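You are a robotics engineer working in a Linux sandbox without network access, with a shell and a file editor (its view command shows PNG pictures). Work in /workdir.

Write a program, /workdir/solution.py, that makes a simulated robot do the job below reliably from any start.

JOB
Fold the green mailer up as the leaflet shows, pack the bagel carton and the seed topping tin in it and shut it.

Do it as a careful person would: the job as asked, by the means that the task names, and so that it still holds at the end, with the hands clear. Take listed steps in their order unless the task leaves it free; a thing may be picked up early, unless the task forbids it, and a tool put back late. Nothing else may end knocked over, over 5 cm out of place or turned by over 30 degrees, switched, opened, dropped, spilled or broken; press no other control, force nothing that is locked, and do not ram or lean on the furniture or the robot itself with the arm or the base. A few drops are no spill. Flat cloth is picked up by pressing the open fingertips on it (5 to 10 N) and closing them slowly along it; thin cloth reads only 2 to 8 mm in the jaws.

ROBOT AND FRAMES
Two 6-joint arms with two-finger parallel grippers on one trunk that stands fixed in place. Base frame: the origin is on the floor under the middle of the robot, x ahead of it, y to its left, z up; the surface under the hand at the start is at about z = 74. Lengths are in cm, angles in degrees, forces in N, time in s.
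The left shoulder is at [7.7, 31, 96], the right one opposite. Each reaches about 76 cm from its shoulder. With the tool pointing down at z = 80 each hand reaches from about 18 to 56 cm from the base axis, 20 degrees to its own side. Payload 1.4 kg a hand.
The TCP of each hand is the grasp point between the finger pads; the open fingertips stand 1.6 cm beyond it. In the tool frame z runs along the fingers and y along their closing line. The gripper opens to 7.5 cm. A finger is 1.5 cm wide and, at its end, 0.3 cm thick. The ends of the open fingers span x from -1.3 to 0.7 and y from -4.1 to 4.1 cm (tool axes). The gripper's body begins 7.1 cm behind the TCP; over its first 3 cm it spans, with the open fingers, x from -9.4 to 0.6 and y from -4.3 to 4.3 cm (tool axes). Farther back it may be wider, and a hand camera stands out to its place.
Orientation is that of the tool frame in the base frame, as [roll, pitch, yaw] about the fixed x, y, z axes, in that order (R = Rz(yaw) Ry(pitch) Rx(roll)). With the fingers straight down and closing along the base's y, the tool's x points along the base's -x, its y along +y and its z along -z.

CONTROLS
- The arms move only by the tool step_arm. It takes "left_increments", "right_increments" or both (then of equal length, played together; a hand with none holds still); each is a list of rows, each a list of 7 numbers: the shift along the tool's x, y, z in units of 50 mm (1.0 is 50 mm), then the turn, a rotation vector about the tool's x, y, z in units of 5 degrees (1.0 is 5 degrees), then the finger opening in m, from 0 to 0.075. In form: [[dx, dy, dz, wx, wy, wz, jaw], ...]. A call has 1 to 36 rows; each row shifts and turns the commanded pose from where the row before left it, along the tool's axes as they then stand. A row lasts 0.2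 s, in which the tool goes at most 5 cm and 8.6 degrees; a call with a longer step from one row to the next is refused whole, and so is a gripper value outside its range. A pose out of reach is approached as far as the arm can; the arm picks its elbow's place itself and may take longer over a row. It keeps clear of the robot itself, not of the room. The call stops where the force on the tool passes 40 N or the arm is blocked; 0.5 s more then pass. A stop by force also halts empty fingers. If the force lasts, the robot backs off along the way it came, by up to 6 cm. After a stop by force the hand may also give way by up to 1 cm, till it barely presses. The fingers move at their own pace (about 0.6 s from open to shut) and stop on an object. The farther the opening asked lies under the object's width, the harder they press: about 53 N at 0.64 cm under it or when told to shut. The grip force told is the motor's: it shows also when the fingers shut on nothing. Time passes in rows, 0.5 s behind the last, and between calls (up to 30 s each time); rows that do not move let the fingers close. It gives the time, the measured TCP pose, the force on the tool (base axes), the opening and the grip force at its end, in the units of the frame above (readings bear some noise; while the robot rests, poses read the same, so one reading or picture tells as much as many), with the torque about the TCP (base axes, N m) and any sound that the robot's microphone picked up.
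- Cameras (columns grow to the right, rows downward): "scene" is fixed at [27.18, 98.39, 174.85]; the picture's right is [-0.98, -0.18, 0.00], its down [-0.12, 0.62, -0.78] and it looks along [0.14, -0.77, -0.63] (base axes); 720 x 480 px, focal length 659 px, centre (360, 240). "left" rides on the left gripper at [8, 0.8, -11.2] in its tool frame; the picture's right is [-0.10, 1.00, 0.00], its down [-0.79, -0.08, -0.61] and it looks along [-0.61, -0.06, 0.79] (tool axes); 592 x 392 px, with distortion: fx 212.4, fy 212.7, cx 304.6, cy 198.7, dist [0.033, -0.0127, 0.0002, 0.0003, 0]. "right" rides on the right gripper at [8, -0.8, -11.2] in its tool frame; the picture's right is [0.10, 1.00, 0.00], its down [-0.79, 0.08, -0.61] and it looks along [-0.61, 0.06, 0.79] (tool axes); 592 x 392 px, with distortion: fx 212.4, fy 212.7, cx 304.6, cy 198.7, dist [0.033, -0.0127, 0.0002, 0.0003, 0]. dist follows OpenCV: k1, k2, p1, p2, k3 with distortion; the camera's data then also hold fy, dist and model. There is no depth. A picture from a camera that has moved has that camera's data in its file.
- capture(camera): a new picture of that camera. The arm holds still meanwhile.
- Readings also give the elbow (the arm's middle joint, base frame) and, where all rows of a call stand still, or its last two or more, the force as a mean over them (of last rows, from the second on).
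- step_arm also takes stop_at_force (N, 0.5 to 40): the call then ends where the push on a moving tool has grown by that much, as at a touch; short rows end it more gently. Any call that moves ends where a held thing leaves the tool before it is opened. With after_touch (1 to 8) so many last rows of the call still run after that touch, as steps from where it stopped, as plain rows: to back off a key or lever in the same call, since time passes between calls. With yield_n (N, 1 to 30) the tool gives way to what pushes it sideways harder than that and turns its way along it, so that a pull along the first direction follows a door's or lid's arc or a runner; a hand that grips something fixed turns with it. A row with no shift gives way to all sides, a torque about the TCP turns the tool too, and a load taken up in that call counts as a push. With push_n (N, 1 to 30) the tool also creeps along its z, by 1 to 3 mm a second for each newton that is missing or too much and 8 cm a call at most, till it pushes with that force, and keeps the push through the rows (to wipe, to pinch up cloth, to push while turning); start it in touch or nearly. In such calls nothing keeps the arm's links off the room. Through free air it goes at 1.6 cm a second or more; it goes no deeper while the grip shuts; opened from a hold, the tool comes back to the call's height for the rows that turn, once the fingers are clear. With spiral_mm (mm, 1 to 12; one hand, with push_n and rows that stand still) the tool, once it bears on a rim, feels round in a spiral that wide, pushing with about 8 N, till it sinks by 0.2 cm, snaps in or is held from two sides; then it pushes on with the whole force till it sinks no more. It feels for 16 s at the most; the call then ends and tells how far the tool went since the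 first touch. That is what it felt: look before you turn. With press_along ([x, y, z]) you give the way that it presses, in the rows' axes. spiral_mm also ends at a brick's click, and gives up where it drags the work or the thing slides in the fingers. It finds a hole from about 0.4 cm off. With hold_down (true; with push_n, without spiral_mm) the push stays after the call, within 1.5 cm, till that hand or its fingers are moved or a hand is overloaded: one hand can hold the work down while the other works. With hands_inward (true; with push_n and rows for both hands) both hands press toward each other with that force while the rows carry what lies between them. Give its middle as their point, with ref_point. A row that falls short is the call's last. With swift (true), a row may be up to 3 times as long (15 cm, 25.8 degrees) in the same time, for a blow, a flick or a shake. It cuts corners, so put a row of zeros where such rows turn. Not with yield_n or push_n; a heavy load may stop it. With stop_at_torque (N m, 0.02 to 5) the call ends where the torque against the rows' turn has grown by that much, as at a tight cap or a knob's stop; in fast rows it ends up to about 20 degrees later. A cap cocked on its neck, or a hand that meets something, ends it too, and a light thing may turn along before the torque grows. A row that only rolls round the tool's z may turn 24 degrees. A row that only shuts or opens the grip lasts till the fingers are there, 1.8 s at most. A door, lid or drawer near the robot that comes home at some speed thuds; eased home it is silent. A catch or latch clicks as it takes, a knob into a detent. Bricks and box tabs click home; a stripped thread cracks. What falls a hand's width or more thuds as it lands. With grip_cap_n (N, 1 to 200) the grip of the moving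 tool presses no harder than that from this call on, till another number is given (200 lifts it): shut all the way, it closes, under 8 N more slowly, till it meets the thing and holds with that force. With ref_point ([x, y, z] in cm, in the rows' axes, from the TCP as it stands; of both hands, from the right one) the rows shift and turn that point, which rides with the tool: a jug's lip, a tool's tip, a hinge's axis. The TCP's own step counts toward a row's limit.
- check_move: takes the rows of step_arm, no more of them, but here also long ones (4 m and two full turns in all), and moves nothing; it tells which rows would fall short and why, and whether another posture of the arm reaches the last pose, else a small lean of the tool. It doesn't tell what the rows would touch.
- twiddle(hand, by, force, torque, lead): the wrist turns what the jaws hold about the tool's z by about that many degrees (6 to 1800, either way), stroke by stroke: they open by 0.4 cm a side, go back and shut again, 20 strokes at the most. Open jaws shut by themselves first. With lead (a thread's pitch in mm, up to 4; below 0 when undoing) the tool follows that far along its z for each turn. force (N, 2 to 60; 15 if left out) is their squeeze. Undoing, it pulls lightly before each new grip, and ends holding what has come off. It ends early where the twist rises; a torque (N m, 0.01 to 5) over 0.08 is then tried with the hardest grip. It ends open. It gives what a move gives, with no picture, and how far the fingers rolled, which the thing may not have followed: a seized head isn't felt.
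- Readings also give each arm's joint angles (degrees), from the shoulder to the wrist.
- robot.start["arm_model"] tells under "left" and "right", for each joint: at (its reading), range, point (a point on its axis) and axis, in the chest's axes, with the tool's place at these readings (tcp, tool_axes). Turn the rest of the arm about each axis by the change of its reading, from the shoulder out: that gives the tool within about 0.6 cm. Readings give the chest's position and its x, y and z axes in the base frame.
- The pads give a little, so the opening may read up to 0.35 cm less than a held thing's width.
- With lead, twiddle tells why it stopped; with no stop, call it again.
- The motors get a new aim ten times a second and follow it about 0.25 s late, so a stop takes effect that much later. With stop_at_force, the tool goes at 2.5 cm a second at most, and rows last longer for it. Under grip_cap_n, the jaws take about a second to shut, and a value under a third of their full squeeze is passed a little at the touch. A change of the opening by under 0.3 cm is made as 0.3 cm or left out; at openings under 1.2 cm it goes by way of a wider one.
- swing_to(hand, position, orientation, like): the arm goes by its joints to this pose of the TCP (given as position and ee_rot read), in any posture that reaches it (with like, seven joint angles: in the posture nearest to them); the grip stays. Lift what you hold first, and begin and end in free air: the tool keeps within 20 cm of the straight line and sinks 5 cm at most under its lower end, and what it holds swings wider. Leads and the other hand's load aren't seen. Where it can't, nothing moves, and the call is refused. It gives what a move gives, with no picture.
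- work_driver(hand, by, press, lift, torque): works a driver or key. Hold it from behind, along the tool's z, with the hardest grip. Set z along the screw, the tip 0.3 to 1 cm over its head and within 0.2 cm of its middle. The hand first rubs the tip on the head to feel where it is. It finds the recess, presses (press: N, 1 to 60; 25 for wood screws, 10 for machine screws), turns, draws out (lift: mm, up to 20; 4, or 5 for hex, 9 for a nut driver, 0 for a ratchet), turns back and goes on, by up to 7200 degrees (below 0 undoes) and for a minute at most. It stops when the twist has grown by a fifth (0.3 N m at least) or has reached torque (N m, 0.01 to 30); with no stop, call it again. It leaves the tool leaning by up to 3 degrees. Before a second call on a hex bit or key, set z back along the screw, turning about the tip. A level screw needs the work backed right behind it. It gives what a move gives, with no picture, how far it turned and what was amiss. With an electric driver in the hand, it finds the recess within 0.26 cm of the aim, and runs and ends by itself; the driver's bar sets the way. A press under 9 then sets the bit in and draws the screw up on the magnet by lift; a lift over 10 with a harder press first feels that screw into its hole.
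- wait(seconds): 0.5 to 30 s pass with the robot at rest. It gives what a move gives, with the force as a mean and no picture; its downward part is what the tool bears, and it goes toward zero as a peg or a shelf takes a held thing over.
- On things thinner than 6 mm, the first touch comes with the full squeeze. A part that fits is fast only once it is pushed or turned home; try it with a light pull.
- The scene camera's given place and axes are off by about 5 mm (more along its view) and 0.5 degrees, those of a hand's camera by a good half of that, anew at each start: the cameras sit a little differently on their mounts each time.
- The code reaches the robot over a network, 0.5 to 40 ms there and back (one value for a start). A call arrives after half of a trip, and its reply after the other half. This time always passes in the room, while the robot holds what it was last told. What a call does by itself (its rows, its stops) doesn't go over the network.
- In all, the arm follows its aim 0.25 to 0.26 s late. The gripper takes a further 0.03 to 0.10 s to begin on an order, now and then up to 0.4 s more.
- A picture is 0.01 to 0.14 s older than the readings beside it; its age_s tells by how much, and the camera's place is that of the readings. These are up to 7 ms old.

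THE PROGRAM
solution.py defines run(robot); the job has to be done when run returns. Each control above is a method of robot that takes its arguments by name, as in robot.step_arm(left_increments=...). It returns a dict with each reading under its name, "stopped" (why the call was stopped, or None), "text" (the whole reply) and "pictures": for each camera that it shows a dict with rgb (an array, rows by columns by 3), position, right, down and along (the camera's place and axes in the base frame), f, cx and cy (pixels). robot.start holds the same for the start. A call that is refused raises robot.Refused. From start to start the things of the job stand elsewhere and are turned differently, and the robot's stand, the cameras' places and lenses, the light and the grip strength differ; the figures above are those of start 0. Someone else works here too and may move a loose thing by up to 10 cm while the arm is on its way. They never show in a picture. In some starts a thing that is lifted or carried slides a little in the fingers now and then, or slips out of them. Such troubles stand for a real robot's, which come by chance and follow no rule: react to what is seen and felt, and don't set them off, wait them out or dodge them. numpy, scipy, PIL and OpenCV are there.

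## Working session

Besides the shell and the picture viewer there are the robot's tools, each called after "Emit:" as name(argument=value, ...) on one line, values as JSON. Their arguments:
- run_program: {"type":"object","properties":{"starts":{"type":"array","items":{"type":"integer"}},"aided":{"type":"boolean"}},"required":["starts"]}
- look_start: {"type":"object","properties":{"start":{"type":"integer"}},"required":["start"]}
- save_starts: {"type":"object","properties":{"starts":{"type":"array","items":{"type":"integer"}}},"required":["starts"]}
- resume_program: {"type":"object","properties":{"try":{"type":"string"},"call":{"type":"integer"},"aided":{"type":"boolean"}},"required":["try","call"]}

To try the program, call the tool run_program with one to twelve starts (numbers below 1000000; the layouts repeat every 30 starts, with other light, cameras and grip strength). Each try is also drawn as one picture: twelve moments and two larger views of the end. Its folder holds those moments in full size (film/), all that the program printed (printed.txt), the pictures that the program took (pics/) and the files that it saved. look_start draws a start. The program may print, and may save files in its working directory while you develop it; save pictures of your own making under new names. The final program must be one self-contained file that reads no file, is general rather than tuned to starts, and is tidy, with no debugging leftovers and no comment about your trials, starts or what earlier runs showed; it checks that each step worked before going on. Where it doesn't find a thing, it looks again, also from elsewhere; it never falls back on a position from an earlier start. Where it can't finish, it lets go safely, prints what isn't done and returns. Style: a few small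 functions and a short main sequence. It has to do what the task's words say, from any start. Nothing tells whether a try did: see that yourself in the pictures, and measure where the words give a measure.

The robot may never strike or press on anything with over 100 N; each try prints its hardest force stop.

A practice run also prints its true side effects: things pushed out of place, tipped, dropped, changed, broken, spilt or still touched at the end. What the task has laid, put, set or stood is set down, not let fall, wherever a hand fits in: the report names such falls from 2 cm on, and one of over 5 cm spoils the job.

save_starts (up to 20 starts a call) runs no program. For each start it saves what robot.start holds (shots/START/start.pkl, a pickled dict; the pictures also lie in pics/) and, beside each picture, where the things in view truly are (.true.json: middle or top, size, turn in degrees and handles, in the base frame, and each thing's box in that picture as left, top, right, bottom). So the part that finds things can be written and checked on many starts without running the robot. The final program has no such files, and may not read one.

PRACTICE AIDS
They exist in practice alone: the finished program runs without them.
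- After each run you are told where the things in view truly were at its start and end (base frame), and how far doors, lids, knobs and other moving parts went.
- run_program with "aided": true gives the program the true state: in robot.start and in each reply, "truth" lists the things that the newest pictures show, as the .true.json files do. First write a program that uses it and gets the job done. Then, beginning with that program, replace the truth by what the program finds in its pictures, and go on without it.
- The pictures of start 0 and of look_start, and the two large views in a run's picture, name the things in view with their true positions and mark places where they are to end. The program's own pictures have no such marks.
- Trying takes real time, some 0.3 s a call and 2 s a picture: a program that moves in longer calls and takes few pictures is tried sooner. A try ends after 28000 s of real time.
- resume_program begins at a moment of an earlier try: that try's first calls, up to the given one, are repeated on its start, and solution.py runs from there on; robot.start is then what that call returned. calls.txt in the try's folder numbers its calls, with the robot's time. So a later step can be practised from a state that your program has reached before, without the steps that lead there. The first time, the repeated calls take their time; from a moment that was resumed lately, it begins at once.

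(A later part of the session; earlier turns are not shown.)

```bash
cd /workdir && ls && cat mk.sh && wc -l src/* && cat src/a_head.py src/b_arm.py
```

```text
__pycache__
dry.py
film.py
kin.py
last.sh
lib0.py
mk.sh
offline.py
pics
runs
shots
solution.py
src
start0
t_body.py
t_cal.py
t_cal2.py
t_cal3.py
t_cal4.py
t_cal5.py
t_cal6.py
t_cal7.py
t_cal8.py
t_coll.py
t_d1.py
t_items.py
t_plan.py
tmp
tools.py
vis0.py
vt.py
#!/bin/bash
cd /workdir/src; cat a_head.py b_arm.py c_flat.py dev.py d_bench.py e_items.py f_place.py g_fold.py xr.py x1.py > ../solution.py; python3 -m py_compile ../solution.py
   50 src/a_head.py
  209 src/b_arm.py
  271 src/c_flat.py
   89 src/d_bench.py
   82 src/dev.py
  131 src/e_items.py
  108 src/f_place.py
  296 src/g_fold.py
    1 src/x1.py
   26 src/xr.py
 1263 total
"""Folds a roll-end mailer from its flat blank, packs a carton and a tin in it and shuts it.

Lengths are in cm, angles in degrees.  Points on the mailer are (u, v, w): u to the right along
the front wall, v from the front wall to the back wall, w up, from the middle of its floor.
"""
import re

import cv2
import numpy as np
from scipy.ndimage import map_coordinates
from scipy.spatial.transform import Rotation

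TABLE = 74.0
X, Y, Z = np.eye(3)
RAD = np.pi / 180


class Trouble(Exception):
    """The job cannot go on."""


def unit(a):
    a = np.asarray(a, float)
    return a / (np.linalg.norm(a, axis=-1, keepdims=True) + 1e-12)


def turn(axis, degrees):
    x, y, z = unit(axis)
    k = np.array([[0, -z, y], [z, 0, -x], [-y, x, 0]])
    return np.eye(3) + np.sin(degrees * RAD) * k + (1 - np.cos(degrees * RAD)) * k @ k


def rotation(vector):
    return turn(vector, np.linalg.norm(vector))


def rotvec(matrix):
    return cv2.Rodrigues(matrix)[0].ravel() / RAD


def frame(z, x):
    """Tool axes with the fingers along z and the camera side as near to x as can be."""
    z = unit(z)
    x = unit(x - z * (z @ x))
    return np.c_[x, np.cross(z, x), z]


def wrap(degrees):
    return (degrees + 180) % 360 - 180


# ---------------------------------------------------------------- arms

JOINTS = [0, 1, 3, 4, 5, 6]
FRICTION = np.array([0.4, 0.72, 0.55, 0.62, 0.55, 0.5])    # lag of each moving joint, degrees
BACKLASH = np.array([0.16, 0.04, 0, 0.04, 0.07, 0.09])    # the unread part of that lag
STIFFNESS = np.array([80, 80, 80, 10, 10, 10]) * RAD      # N m per degree
SAG = np.array([0, 0.05, 0.07, 0.36, 0.35, 0])            # unread give, degrees per N m
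MASSES = np.array([1.2, 1.0, 0.45, 0.4, 0.7])
HOME = np.array([0, 28, 119, 31, 90, 0.0])                # posture in which the read position is right
USUAL_OFFSET = np.array([0, -0.6, -0.1, 0, 0, 0])
TIP = np.array([0.1, 0.0, 1.6])                           # end of the shut fingers, tool axes


class Arm:
    """Kinematics of one arm, with the errors of its readings as far as they are known."""

    def __init__(self, side, start):
        model, chest = start["arm_model"][side], np.array(start["chest position"])
        self.side, self.sign = side, 1 if side == "right" else -1
        self.at = np.array(model["at"])[JOINTS]
        self.low, self.high = np.array(model["range"])[JOINTS].T + [[2.0], [-2.0]]
        self.points = np.array(model["point"])[JOINTS] + chest
        self.axes = unit(np.array(model["axis"])[JOINTS])
        self.tcp = np.array(model["tcp"]) + chest
        self.tool = Rotation.from_matrix(np.array(model["tool_axes"]).T).as_matrix()
        self.lead = np.zeros(6)
        self.correct(np.zeros(6))
        self.read(start)
        self.aim, self.command = self.q.copy(), self.reading
        self.jaw = min(start[side + "_grip_width"], 7.5)

    def chain(self, q):
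        """Tool place and axes, and each joint's point and axis."""
        r, t, points, axes = np.eye(3), np.zeros(3), [], []
        for point, axis, angle in zip(self.points, self.axes, q - self.at):
            points.append(r @ point + t)
            axes.append(r @ axis)
            r = r @ turn(axis, angle)
            t = points[-1] - r @ point
        return r @ self.tcp + t, r @ self.tool, np.array(points), np.array(axes)

    def error(self, q):
        """True joint angles less the read ones."""
        p, r, points, axes = self.chain(q)
        centres = np.vstack([(points[1:4] + points[2:5]) / 2, points[5], p + r @ [-4, 0, -8]])
        moment = np.cumsum((centres * MASSES[:, None])[::-1], 0)[::-1]
        lever = moment - np.cumsum(MASSES[::-1])[::-1, None] * points[1:]
        torque = -0.0981 * (lever[:, 1] * axes[1:, 0] - lever[:, 0] * axes[1:, 1])
        return self.offset + SAG * np.r_[0, torque]

    def correct(self, offset):
        self.offset = USUAL_OFFSET + offset
        self.shift = self.chain(HOME)[0] - self.chain(HOME + self.error(HOME))[0]

    def jacobian(self, q, point):
        """Shift of a point on the tool and turn of the tool for a degree of each joint."""
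        _, _, points, axes = self.chain(q)
        return np.vstack([np.cross(axes, point - points).T * RAD, axes.T])

    def solve(self, p, r, q, bounded=True):
        """Joint angles near q that put the model's tool at a pose, and by how far they miss."""
        for _ in range(25):
            now, axes_now, points, axes = self.chain(q)
            miss = np.r_[p - now, 0.25 * rotvec(r @ axes_now.T)]
            if np.linalg.norm(miss) < 0.005:
                break
            j = np.vstack([np.cross(axes, now - points).T * RAD, 0.25 * axes.T])
            step = j.T @ np.linalg.solve(j @ j.T + 1e-4 * np.eye(6), miss)
            q = q + step * min(1, 25 / np.abs(step).max())
            if bounded:
                q = np.clip(q, self.low, self.high)
        return q, np.linalg.norm(miss)

    def joints_for(self, tip, r, near):
        """Readings at which the fingertips truly are at a pose."""
        q, miss = self.solve(tip - r @ TIP - self.shift, r, near + self.offset)
        return np.clip(q - self.error(q - self.offset), self.low, self.high), miss

    def reaches(self, tip, r):
        """Whether a pose is in reach with room to spare in every joint."""
        q, miss = self.joints_for(tip, r, np.r_[self.aim[0], 30, 90, 40, 90, 0])
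        return miss < 0.1 and min((q - self.low).min(), (self.high - q).min()) > 4

    def pose(self, q=None):
        """True place of the fingertips and true tool axes."""
        q = self.q if q is None else q
        p, r, _, _ = self.chain(q + self.error(q))
        return p + r @ TIP + self.shift, r

    def read(self, reply):
        r = Rotation.from_euler("xyz", reply[self.side + "_ee_rot"], degrees=True).as_matrix()
        self.reading = np.array(reply[self.side + "_position"]), r
        rough = np.array(reply[self.side + "_joint angles"])[JOINTS]
        self.q = self.solve(*self.reading, rough, bounded=False)[0] - BACKLASH * np.sign(self.lead)
        self.force = np.array(reply[self.side + "_force"])
        self.width = reply[self.side + "_grip_width"]

    def facing(self, tip, pitch, roll=0):
        """Tool axes leaning out from the shoulder by pitch, the camera on the shoulder's side."""
        out = unit((tip - self.points[0]) * [1, 1, 0])
        return frame(out * np.sin(pitch * RAD) - Z * np.cos(pitch * RAD), -out - Z * 1e-3) @ turn(Z, roll)


class Hands:
    """Moves both arms along fingertip paths, making up for their friction and their errors."""

    def __init__(self, robot):
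        self.robot = robot
        self.left, self.right = Arm("left", robot.start), Arm("right", robot.start)
        self.arms = self.left, self.right
        self.heard = ""

    def line(self, arm, waypoints, speed=4.0, spin=7.0):
        """Joint rows through waypoints (tip, axes[, jaw[, force]]), in straight lines."""
        q, jaw0, rows = arm.aim, arm.jaw, []
        p0, r0 = arm.pose(q)
        for p, r, *rest in waypoints:
            jaw = jaw0 if not rest or rest[0] is None else rest[0]
            force = rest[1] if len(rest) > 1 else None
            swing = rotvec(r @ r0.T)
            n = max(1, int(np.ceil(max(np.linalg.norm(p - p0) / speed, np.linalg.norm(swing) / spin, abs(jaw - jaw0) / 2) - 0.01)))
            for k in np.arange(1, n + 1) / n:
                q, miss = arm.joints_for(p0 + k * (p - p0), rotation(k * swing) @ r0, q)
                if miss > 0.3:
                    note(f"MISS {arm.side} {miss:.1f} at {p0 + k * (p - p0)} q {q}")
                rows.append((q, jaw0 + k * (jaw - jaw0), force))
            p0, r0, jaw0 = p, r, jaw
        return rows

    def swing(self, arm, tip, r, jaw=None):
        """Joint rows straight through joint space to a pose."""
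        goal, miss = arm.joints_for(tip, r, np.r_[arm.aim[0], 30, 90, 40, 90, 0])
        if miss > 0.3:
            note(f"MISS swing {arm.side} {miss:.1f} at {tip} q {goal}")
        n = int(np.abs(goal - arm.aim).max() / 5) + 1
        return [(arm.aim + (goal - arm.aim) * k / n, arm.jaw if jaw is None else jaw, None) for k in range(1, n + 1)]

    def play(self, plans, **options):
        """Runs joint rows {arm: [(q, jaw, force)]}; the shorter plan waits at its end."""
        poses = {}
        for arm, rows in plans.items():
            poses[arm], at = [], arm.q.copy()
            for q, jaw, force in rows:
                moving = np.abs(q - at) > 0.08
                arm.lead = np.where(moving, np.sign(q - at) * FRICTION, arm.lead)
                at = np.where(moving, q, at)
                goal = q + arm.lead
                if force is not None:
                    goal = goal + np.asarray(force) @ arm.jacobian(q, arm.pose(q)[0])[:3] / RAD / 100 / STIFFNESS
                poses[arm].append((*arm.chain(np.clip(goal, arm.low - 1, arm.high + 1))[:2], jaw))
                arm.aim, arm.jaw = q, jaw
        self.send(poses, **options)

    def send(self, poses, **options):
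        """Commands the read poses {arm: [(place, axes, jaw)]}, going on where something slips from the jaws."""
        done, count = 0, max(map(len, poses.values()))
        while done < count:
            rows, ends = {arm: [] for arm in poses}, []
            for i in range(done, count):
                goals = {arm: path[min(i, len(path) - 1)] for arm, path in poses.items()}
                n = 1 + int(max(max(np.linalg.norm(p - arm.command[0]) / 4.8,
                                    np.linalg.norm(rotvec(arm.command[1].T @ r)) / 8.3) for arm, (p, r, _) in goals.items()))
                if len(ends) + n > 36:
                    break
                ends += [i] * (n - 1) + [i + 1]
                for arm, (p, r, jaw) in goals.items():
                    p0, r0 = arm.command
                    spin = rotvec(r0.T @ r) / n
                    for k in range(n):
                        shift = (r0 @ rotation(k * spin)).T @ (p - p0) / n
                        rows[arm].append([*map(float, shift / 5), *map(float, spin / 5), float(jaw) / 100])
                    arm.command = p, r
            reply = self.robot.step_arm(**{arm.side + "_increments": r for arm, r in rows.items()}, **options)
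            for arm in self.arms:
                arm.read(reply)
            self.heard += reply["text"]
            done = ends[-1]
            trace(self, reply, list(poses))
            if reply["stopped"] or "out of reach" in reply["text"]:
                slip = re.search(r"row (\d+).*left the tool", reply["stopped"] or "")
                for arm in poses:
                    arm.command = arm.reading
                    arm.aim = arm.aim if slip else arm.q.copy()
                if not slip:
                    raise Trouble("an arm was stopped")
                done = ends[int(slip[1]) - 1]

    def go(self, arm, *waypoints, **pace):
        self.play({arm: self.line(arm, waypoints, **pace)})

    def grip(self, arm, jaw, cap=200):
        """Opens or shuts the fingers where they are and gives the opening that they came to."""
        arm.jaw, before = jaw, np.inf
        while abs(arm.width - before) > 0.1:
            before = arm.width
            self.send({arm: [(*arm.command, jaw)]}, grip_cap_n=cap)
            if abs(arm.width - jaw) < 0.3:
                break
        return arm.width

    def settle(self, *arms, within=0.15):
        """Repeats the last aim until the fingertips are there."""
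        for _ in range(3):
            off = [a for a in arms if np.linalg.norm(a.pose()[0] - a.pose(a.aim)[0]) > within]
            if not off:
                break
            self.play({a: [(a.aim, a.jaw, None)] for a in off})
```

```bash
cd /workdir && cat src/c_flat.py src/dev.py src/d_bench.py
```

```text
# ---------------------------------------------------------------- the mailer's shape

CARD, WALL, LID = 0.3, 6.3, 10.97
FRONT, BACK, SIDE, EAR, WING = -5.65, 5.66, 9.32, 9.0, 8.22     # where the creases lie


def whole(half):
    return half + [(-u, v) for u, v in half[::-1]]


def cut_panels():
    """{name: (parent, point on the crease, way it points, outline)} of the flat blank."""
    ear = [(EAR, 5.9), (13.9, 5.9), (14.25, 6.4), (14.25, 10.25), (11.8, 11.55), (EAR, 11.72)]
    panels = {
        "floor": (None, Y, Y, whole([(SIDE, FRONT), (SIDE, BACK)])),
        "front": ("floor", FRONT * Y, -Y, whole([(0.2, -10.9), (0.75, -11.2), (1.05, -11.95), (EAR, -11.95), (EAR, FRONT)])),
        "back": ("floor", BACK * Y, Y, whole([(EAR, BACK), (EAR, 11.96)])),
        "lid": ("back", 11.96 * Y, Y, whole([(WING, 11.96), (WING, 22.93)])),
        "tuck": ("lid", 22.93 * Y, Y, whole([(7.8, 22.93), (7.8, 26.6), (7.65, 27.37), (7.21, 28.01), (6.57, 28.45), (5.8, 28.6)]))}
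    for side, out in (("left ", -X), ("right ", X)):
        for name, parent, outline in [
                ("front ear", "front", [(u, -v) for u, v in ear]), ("back ear", "back", ear),
                ("outer", "floor", [(SIDE, -5.75), (15.63, -5.75), (15.63, 5.75), (SIDE, 5.75)]),
                ("top", side + "outer", [(15.63, -5.4), (16.32, -5.37), (16.32, 5.37), (15.63, 5.4)]),
                ("inner", side + "top", [(16.32, -5.37), (22.45, -5.1), (22.45, 5.1), (16.32, 5.37)]),
                ("wing", "lid", [(WING, 12.15), (9.5, 12.55), (10.7, 13.2), (11.8, 14.2), (12.8, 15.5), (13.65, 17), (13.65, 20.25), (WING, 22.25)])]:
            panels[side + name] = parent, outline[0][0] * out, out, [(u * out[0], v) for u, v in outline]
    return panels


def along_edges(outline, step=0.6):
    """Points round an outline, and the outward normals there (zero at its corners)."""
    corners = np.c_[outline, np.full(len(outline), CARD / 2)]
    sense, points, normals = np.sign(cv2.contourArea(np.float32(outline), True)), [], []
    for a, b in zip(corners, np.roll(corners, -1, 0)):
        n = int(np.linalg.norm(b - a) / step)
        points += [a] + [a + (b - a) * (k + 0.5) / n for k in range(n)]
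        normals += [0 * Z] + [sense * np.cross(unit(b - a), Z)] * n
    return np.array(points), np.array(normals)


PANELS = cut_panels()
EDGES = {name: along_edges(panel[3]) for name, panel in PANELS.items()}
SLOT = {name: 2 + i for i, name in enumerate(PANELS)}   # a state is x, y, yaw and the creases' angles


def place_of(state):
    """Origin and axes of the mailer's frame."""
    return np.array([state[0], state[1], TABLE]), turn(Z, state[2])


def flat(x, y, yaw):
    return np.r_[x, y, yaw, np.zeros(len(PANELS) - 1)]


class Shape:
    """The edges of all panels in the room, and how each number of the state moves them."""

    def __init__(self, state):
        origin, axes = place_of(state)
        frames = {"floor": (origin, axes, [(2, origin, Z)])}
        for name, (parent, crease, out, _) in list(PANELS.items())[1:]:
            (p, r, joints), crease, axis = frames[parent], crease + CARD / 2 * Z, np.cross(out, Z)
            folded = r @ turn(axis, state[SLOT[name]])
            frames[name] = p + (r - folded) @ crease, folded, joints + [(SLOT[name], p + r @ crease, r @ axis)]
        self.frames = frames
        self.rims = [p + EDGES[name][0] @ r.T for name, (p, r, _) in frames.items()]
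        self.points = np.vstack(self.rims)

    def details(self):
        """For each edge point: its outward normal, its face's normal and its shift by each number."""
        normals, faces, slopes = [], [], []
        for points, (name, (_, r, joints)) in zip(self.rims, self.frames.items()):
            normals.append(EDGES[name][1] @ r.T)
            faces.append(np.tile(r[:, 2], (len(points), 1)))
            slopes.append(np.tile(np.eye(3, 2 + len(PANELS)) * [[1], [1], [0]], (len(points), 1, 1)))
            for slot, pivot, axis in joints:
                slopes[-1][..., slot] = np.cross(axis, points - pivot) * RAD
        return np.vstack(normals), np.vstack(faces), np.vstack(slopes)

    def draw(self, pixels, size):
        """The silhouette, given the pixels of all edge points."""
        mask, at = np.zeros(size, np.uint8), 0
        for rim in self.rims:
            cv2.fillPoly(mask, [(pixels[at:at + len(rim)].clip(-2000, 2000) * 8).astype(np.int32)], 1, shift=3)
            at += len(rim)
        return mask


# ---------------------------------------------------------------- seeing

class View:
    """A picture with its camera; the camera's pose follows the calibration."""

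    def __init__(self, name, picture, arm):
        self.name, self.picture, self.arm = name, picture, arm
        self.given = np.array(picture["position"]), np.array([picture[k] for k in ("right", "down", "along")]).T
        self.place, self.axes = self.given
        self.play = np.repeat([0.06, 0.13] if arm else [0.03, 0.02], 3)
        self.rgb = cv2.GaussianBlur(picture["rgb"].astype(np.float32), (0, 0), 0.7)
        self.red = self.rgb[..., 0].copy()
        self.green = (self.rgb @ np.float32([-0.6, 1, -0.4])) / (self.rgb.sum(-1) + 30)
        self.vote = np.float32(self.green > 0.055) - ((self.green < 0.03) & (self.red > 70))
        if arm:
            p, r = arm.reading
            self.q, self.given = arm.q.copy(), (r.T @ (self.place - p) - TIP, r.T @ self.axes)

    def correct(self, errors):
        """Places the camera by the shift and turn of its mount; gives how all the errors move it."""
        place, axes = self.given[0] + errors[-6:-3], rotation(errors[-3:]) @ self.given[1]
        if not self.arm:
            self.place, self.axes = place, axes
            return np.eye(6)
        arm = self.arm
        tip, r = arm.pose(self.q)
        self.place, self.axes = tip + r @ place, r @ axes
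        joints = arm.jacobian(self.q + arm.offset, self.place - arm.shift)
        joints[:3] -= arm.jacobian(HOME, arm.chain(HOME)[0])[:3]
        return np.hstack([joints, np.kron(np.eye(2), r)])

    def project(self, points):
        d, c = (points - self.place) @ self.axes, self.picture
        xy = d[..., :2] / np.maximum(d[..., 2:], 0.1)
        if "dist" in c:
            r2 = np.minimum((xy ** 2).sum(-1, keepdims=True), 3.2)
            xy = xy * (1 + c["dist"][0] * r2 + c["dist"][1] * r2 ** 2)
        return xy * [c["f"], c.get("fy", c["f"])] + [c["cx"] - 0.5, c["cy"] - 0.5]

    def scale(self, point):
        """Pixels to a centimetre."""
        return self.picture["f"] / np.linalg.norm(point - self.place)

    def plan(self, image, height, step):
        """An image as seen from above at a height over the table: x runs along the rows, from CORNER."""
        grid = np.stack([*np.meshgrid(*np.arange(0, 160, step) + CORNER[:, None]), np.full((int(160 / step),) * 2, TABLE + height)], -1)
        return cv2.remap(image, np.float32(self.project(grid)), None, cv2.INTER_LINEAR)

    def overlap(self, shape):
        """Green less light area, in square cm, that a shape would cover."""
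        return (self.vote * shape.draw(self.project(shape.points), self.vote.shape)).sum() / self.scale(shape.points.mean(0)) ** 2

    def find_edges(self, pixels, normals, reach):
        """How far along each normal green card gives way to something lighter, NaN where nowhere."""
        s = np.arange(-reach - 4, reach + 4.01, 0.5)
        line = pixels[:, None] + s[:, None] * normals[:, None]
        green, red = sample(self.green, line), sample(self.red, line)
        rise = red[:, 10:-6] - red[:, 6:-10]
        fits = (green[:, :-16] > 0.055) & (green[:, 16:] < 0.04) & (red[:, 16:] > 1.5 * red[:, :-16])
        score = np.nan_to_num(np.where(fits, rise / (red[:, 16:] + 1), 0)) * (1 - 0.3 * np.abs(s[8:-8]) / reach)
        i, best = np.arange(len(pixels)), score.argmax(1)
        j = best.clip(1, score.shape[1] - 2)
        a, b, c = rise[i, j - 1], rise[i, j], rise[i, j + 1]
        found = s[8:-8][j] + 0.5 * np.clip(0.5 * (a - c) / np.minimum(a - 2 * b + c, -1e-6), -1, 1)
        return np.where((score[i, best] > 0.12) & (j == best), found, np.nan)

    def misses(self, shape, reach):
        """By how many pixels the silhouette misses, and how the state and the camera's shift and turn move it."""
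        normals, faces, slopes = shape.details()
        pixels = self.project(shape.points)
        lens = np.stack([self.project(shape.points + 0.01 * e) - pixels for e in np.eye(3)], 1) / 0.01
        across = unit(np.einsum("ni,nij->nj", np.cross(faces, normals), lens)[:, ::-1] * [1, -1])
        pull = np.einsum("nij,nj->ni", lens, across)
        outward = np.sign((pull * normals).sum(1, keepdims=True))
        across, pull = across * outward, pull * outward
        cover = shape.draw(pixels, self.red.shape)
        pixels = pixels + across * CARD / 2 * np.abs((pull * faces).sum(1, keepdims=True))
        free = (sample(cover, pixels + 2.5 * across) == 0) & (sample(cover, pixels + 5 * across) == 0)
        miss = np.full(len(pixels), np.nan)
        miss[free] = self.find_edges(pixels[free], across[free], reach)
        seen = np.isfinite(miss)
        pull = pull[seen]
        return miss[seen], np.einsum("ni,nij->nj", pull, slopes[seen]), -np.c_[pull, np.cross(shape.points[seen] - self.place, pull) * RAD]


CORNER = np.array([-25.0, -80.0])


def sample(image, pixels):
    return map_coordinates(image, [pixels[..., 1], pixels[..., 0]], output=float, order=1, cval=np.nan)


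def spot(views, state, yaws):
    """Rough state of the mailer: its silhouette, at these yaws, matched to plans of the table."""
    plans, best = [view.plan(view.vote, 0, 1.0) for view in views], (-np.inf,)
    for yaw in yaws:
        shape, match = Shape(np.r_[state[:2], yaw, state[3:]]), 0
        for view, plan in zip(views, plans):
            rays = shape.points - view.place
            shadow = view.place + rays * (TABLE - view.place[2]) / rays[:, 2:]
            mask = np.float32(shape.draw(shadow[:, :2] - state[:2] + 36, (73, 73)))
            match = match + cv2.matchTemplate(plan, 2 * mask - cv2.dilate(mask, np.ones((5, 5))), cv2.TM_CCORR)
        row, column = np.unravel_index(match.argmax(), match.shape)
        best = max(best, (match.max(), *(CORNER + [column + 36, row + 36]), yaw))
    return np.r_[best[1:], state[3:]]


def fit(views, guess, spread, plays, reaches):
    """Moves the state and the cameras, within their spreads, until the silhouette lies on the card's edges.
    Gives the state, how many edge points fit, and the weight of the fit."""
    n = len(guess)
    prior = 1 / np.concatenate([spread, *plays]) ** 2
    total = np.zeros(len(prior))
    for reach in reaches:
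        shape, misses, slopes, widths = Shape(guess + total[:n]), [], [], []
        for i, view in enumerate(views):
            pixels = np.clip(reach * view.scale(shape.points.mean(0)), 3, 32)
            miss, by_state, by_camera = view.misses(shape, round(pixels))
            misses.append(miss)
            slopes.append(np.c_[by_state, np.kron(np.eye(len(views))[i], by_camera)])
            widths.append(np.full(len(miss), pixels / 5))
        miss, slope, width = map(np.concatenate, (misses, slopes, widths))
        step = np.zeros(len(prior))
        for _ in range(5):
            weight = 1 / (width ** 2 + (miss - slope @ step) ** 2) / 3
            normal = slope.T @ (slope * weight[:, None])
            step = np.linalg.solve(normal + np.diag(prior), slope.T @ (weight * miss) - prior * total)
        total += step
        for view, change in zip(views, step[n:].reshape(-1, 6)):
            view.place, view.axes = view.place + change[:3], rotation(change[3:]) @ view.axes
    return guess + total[:n], int((np.abs(miss - slope @ step) < 1).sum()), normal


class Eyes:
    """Takes pictures and keeps the errors of the arms and cameras, measured on the flat blank."""

    SLOTS = {"left": slice(0, 12), "right": slice(12, 24), "scene": slice(24, 30)}
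    SPREAD = np.array([0.5, 0.5, 0.5, 3, 2, 3, 0.3, 0.3, 0.3, 0.35, 0.35, 0.35] * 2 + [0.6] * 3 + [0.5] * 3)

    def __init__(self, hands):
        self.hands, self.errors, self.records = hands, np.zeros(30), []

    def take(self, name):
        reply = self.hands.robot.capture(camera=name)
        view = View(name, reply["pictures"][name], getattr(self.hands, name, None))
        view.correct(self.errors[self.SLOTS[name]])
        keep(view, reply)  # dev
        return view

    def calibrate(self, views, state):
        """Fits the errors and the flat blank's pose to these views and to all earlier ones."""
        origin, axes = place_of(state)
        group = []
        for view in views:
            _, count, weight = fit([view], state, np.full(len(state), 1e-4), [np.repeat([1.5, 3.0], 3)], (4, 2.5, 1.5, 1, 0.5, 0.3, 0.3))
            if count > 40:
                noise = np.linalg.inv(weight[-6:, -6:] + 1e-6 * np.eye(6)) + np.diag(view.play ** 2)
                group.append((view, axes.T @ (view.place - origin), axes.T @ view.axes, np.linalg.inv(noise)))
        self.records.append((state[:3].copy(), group))
        for _ in range(4):
            size = 30 + 3 * len(self.records)
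            normal = np.diag(np.r_[1 / self.SPREAD ** 2, np.full(size - 30, 1e-3)])
            right = np.r_[-self.errors / self.SPREAD ** 2, np.zeros(size - 30)]
            for i, (at, records) in enumerate(self.records):
                origin, axes = place_of(at)
                for view, place, tilt, weight in records:
                    slope = np.zeros((6, size))
                    slope[:, self.SLOTS[view.name]] = view.correct(self.errors[self.SLOTS[view.name]])
                    slope[:, 30 + 3 * i:33 + 3 * i] = -np.c_[np.eye(6)[:, :2], np.r_[np.cross(Z, axes @ place) * RAD, Z]]
                    miss = np.r_[origin + axes @ place - view.place, rotvec(axes @ tilt @ view.axes.T)]
                    weight = weight / (1 + miss @ weight @ miss / 40)
                    normal += slope.T @ weight @ slope
                    right += slope.T @ weight @ miss
            step = np.linalg.solve(normal, right)
            self.errors += step[:30]
            for i, (at, _) in enumerate(self.records):
                at += step[30 + 3 * i:33 + 3 * i]
            for arm in self.hands.arms:
                arm.correct(self.errors[self.SLOTS[arm.side]][:6])
        note(f"calibrated on {len(group)}/{len(views)}", self.records[-1][0], self.errors)
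        return flat(*self.records[-1][0])


import pickle, time, os, io, copy
np.set_printoptions(precision=2, suppress=True, linewidth=250)
LOG = open('log.txt', 'w')
DEV = dict(n=0, truth={}, origin=None, views=[], dyn=[], states={}, bench=None, slow=False, fresh=set(), last='')
def note(*a): print(*a, file=LOG, flush=True)
def digest(reply):
    if 'truth' not in reply: return ''
    o = []
    for t in reply['truth']:
        DEV['truth'][t['name']] = t
        if t['name'] == 'green mailer':
            o.insert(0, 'M(%.1f %.1f %.0f%s)' % (*t['centre'][:2], t['yaw'], ' tilt%d' % t['tilt'] if t['tilt'] else ''))
        elif abs(t.get('now', 0)) > 1.4: o.append(''.join(w[0] for w in t['name'].split()[2:]) + '=%.0f' % t['now'])
    o = o[:1] + sorted(o[1:]); s = ' '.join(x for x in o if x not in DEV['fresh']); DEV['fresh'] = set(o)
    return s
def local(p):
    b = DEV['bench']
    if b is None or b.state is None or DEV.get('world'): return p
    o, r = place_of(b.state); return (p - o) @ r
def fmt(a, d=1): return '(' + ' '.join('%.*f' % (d, x) for x in a) + ')'
def snapshot():
    b = DEV['bench']
    if b is not None and hasattr(b.eyes, 'errors'):
        DEV['states'][DEV['n']] = copy.deepcopy(dict(arms=[a.__dict__ for a in b.hands.arms], errors=b.eyes.errors, items=[i.pose for i in DEV['items']],
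                                                     bench={k: v for k, v in b.__dict__.items() if k not in ('hands', 'eyes')}))
def trace(hands, reply, arms):
    DEV['n'] += 1
    s = ''
    for a in arms:
        p = a.pose()[0]; e = local(p) - local(a.pose(a.aim)[0])
        s += f" {a.side[0].upper()}{fmt(local(p))} e{fmt(e)} F{fmt(local(a.force) - local(0 * X), 0)} j{a.width:.1f}"
    extra = [l for l in reply['text'].split('\n') if not l.startswith(('time_s', 'left_', 'right_', 'chest', 'left joints', 'right joints', 'stops so far', 'stopped')) or any(k in l.lower() for k in ('click', 'sound', 'hear', 'thud', 'snap'))]
    note(DEV['n'], s, digest(reply), reply['stopped'] or '', extra or '')
    snapshot()
def keep(view, reply):
    DEV['n'] += 1
    s = digest(reply)
    if s: note(DEV['n'], ' ', view.name, s)
    pic = dict(view.picture); pic['rgb'] = None
    DEV['views'].append(dict(n=DEV['n'], name=view.name, picture=pic, place=view.place, axes=view.axes, truth=dict(DEV['truth']),
                             png=cv2.imencode('.png', view.picture['rgb'])[1] if DEV.get('png') else None))
    snapshot()
TNAME = {'front': 'front wall', 'back': 'back wall', 'lid': 'lid', 'tuck': 'tuck flap'}
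for s_ in ('left', 'right'):
    TNAME.update({f'{s_} front ear': f'{s_} front ear', f'{s_} back ear': f'{s_} back ear', f'{s_} outer': f'{s_} outer wall', f'{s_} top': f'{s_} wall top', f'{s_} inner': f'{s_} inner wall', f'{s_} wing': f'{s_} lid wing'})
def true_state():
    T = DEV['truth']; m = T['green mailer']; s = flat(*m['centre'][:2], m['yaw'])
    for k, n in TNAME.items(): s[SLOT[k]] = T.get('green mailer ' + n, {}).get('now', 0)
    return s
def short(k): return ''.join(w[0] for w in k.split()) if ' ' in k else k
def compare(b, count='', at=()):
    snapshot()
    if 'green mailer' not in DEV['truth']:
        return note('  SEE', fmt(b.state[:3]), count, ' '.join('%s=%.0f' % (short(k), b.angle(k)) for k in TNAME if k in at or abs(b.angle(k)) > 3))
    t = true_state(); e = b.state - t; e[2] = wrap(e[2])
    note('  SEE', fmt(b.state[:3]), 'err', fmt(e[:3], 2), count, ' '.join('%s=%.0f/%.0f' % (short(k), b.angle(k), t[SLOT[k]]) for k in TNAME if k in at or abs(e[SLOT[k]]) > 4),
         '!!' if np.linalg.norm(e[:2]) > 0.35 or abs(e[2]) > 1.5 else '')
def compare_item(item):
    t = DEV['truth'].get(item.name); snapshot()
    note('  ITEM', item.name[:5], None if item.pose is None else fmt(item.pose), t and fmt([*t['centre'], t['yaw']]))
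def restore(robot, run, n):
    data = pickle.load(open(f'/workdir/runs/{run}/dev.pkl', 'rb')); views = [v for v in data['views'] if v['n'] <= n]; data = data['states'][n]
    if views: DEV['truth'] = views[-1]['truth']
    hands = Hands.__new__(Hands); hands.robot = robot; hands.heard = ''; arms = []
    for d in data['arms']:
        a = Arm.__new__(Arm); a.__dict__.update(d); arms.append(a)
    hands.left, hands.right = hands.arms = tuple(arms)
    eyes = Eyes(hands); eyes.errors = data['errors']; DEV['n'] = n; note(digest(robot.start))
    b = DEV['bench'] = Bench(hands, eyes); b.__dict__.update(data['bench'])
    for item, pose in zip(DEV['items'], data['items']): item.pose = pose
    snapshot()
    return b
def finish():
    pickle.dump(dict(views=DEV['views'], states=DEV['states']), open('dev.pkl', 'wb'))
def slow(b, on=True):
    def go(arm, *points, **style):
        for p in points:
            Bench.go(b, arm, p, **style); style.update(*p[3:])
    if on: DEV['go'] = go
    else: DEV.pop('go', None)

# ---------------------------------------------------------------- moves in the mailer's frame

def polar(radius, degrees):
    return radius * np.cos(degrees * RAD), radius * np.sin(degrees * RAD)


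def raised(v, degrees):
    """The turn of the front or back wall about its crease."""
    return np.array([0, v, CARD / 2]), turn(X, np.sign(v) * degrees)


class Bench:
    """The mailer as last seen, and fingertip moves in its frame, with u toward the moving arm's own side."""

    def __init__(self, hands, eyes):
        self.hands, self.eyes, self.state = hands, eyes, None

    def angle(self, crease):
        return self.state[SLOT[crease]]

    def expect(self, angles):
        for crease, angle in angles.items():
            self.state[SLOT[crease]] = angle

    def look(self, *arms, at=()):
        """Measures the mailer anew with the scene camera and these hands; the creases in at may stand anyhow."""
        views = [self.eyes.take(name) for name in ["scene"] + [arm.side for arm in arms]]
        spread = np.r_[2, 2, 5, np.full(len(PANELS) - 1, 3.0)]
        spread[[SLOT[crease] for crease in at]] = 10
        state = fit(views, self.state, spread, [view.play / 100 for view in views], (2.5, 1.5, 0.8))[0]
        for crease in at:
            tries = [np.where(np.arange(len(state)) == SLOT[crease], angle, state) for angle in range(-30, 175, 6)]
            state = max(tries, key=lambda s: sum(view.overlap(Shape(s)) for view in views) - 0.02 * abs(s - self.state)[SLOT[crease]])
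        self.state, count, _ = fit(views, state, spread, [view.play for view in views], (0.8, 0.4, 0.25))
        compare(self, count, at)  # dev
        return views

    def way(self, arm, at, lean=0, pitch=0, roll=0, over=0, jaw=0, finger=0, force=None, fold=None):
        """A waypoint.  The fingers point to the middle by lean and to the back by pitch, and over turns
        them to the back after that; roll turns the camera from the front to the arm's side; finger 1
        or -1 puts that one fingertip there; fold (a point and a turn) carries all this along with a panel."""
        origin, axes = place_of(self.state)
        axes = axes * [arm.sign, 1, 1]
        r = turn(X, over) @ turn(Y, lean) @ turn(X, pitch) @ turn(Z, roll) @ frame(-Z, -Y)
        tip = np.array(at, float) - finger * jaw / 2 * r[:, 1]
        if fold:
            tip, r = fold[0] + fold[1] @ (tip - fold[0]), fold[1] @ r
        return origin + axes @ tip, axes @ r * [1, arm.sign, 1], jaw, None if force is None else axes @ force

    def rows(self, arm, points, speed=4.0, **style):
        """Joint rows through points, each (u, v, w) or (u, v, w, {changes of style from here on})."""
        ways = []
        for point in points:
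            style.update(*point[3:])
            ways.append(self.way(arm, point[:3], **style))
        return self.hands.line(arm, ways, speed)

    def go(self, arm, *points, **style):
        if len(points) > 1 and 'go' in DEV: return DEV['go'](arm, *points, **style)  # dev
        self.hands.play({arm: self.rows(arm, points, **style)})

    def press(self, arm, u, v, force=20, jaw=7, **style):
        """Holds the card down with both fingertips."""
        self.go(arm, (u, v, 3), (u, v, 1), (u, v, 0.1), *[(u, v, CARD, dict(force=-k * force * Z)) for k in (0.3, 0.6, 1)],
                jaw=jaw, **style)

    def rise(self, arm, by=6):
        p, r = arm.pose()
        self.hands.go(arm, (p, r), (p + Z, r), (p + by * Z, r))

    def aside(self, arm, by=5):
        """Lifts the hand clear and takes it out to its own side, from where it sees the mailer."""
        self.rise(arm, by)
        self.go(arm, (19, -2, 14), lean=22, pitch=15, roll=60, jaw=7)

    def let_go(self, arm, jaw=4):
        self.hands.go(arm, arm.pose())
        self.hands.grip(arm, jaw)


def until(done, tries, what):
    """Counts tries for as long as a step isn't done."""
    for i in range(tries + 1):
        if done():
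            return
        if i == tries:
            raise Trouble(what)
        yield i
```

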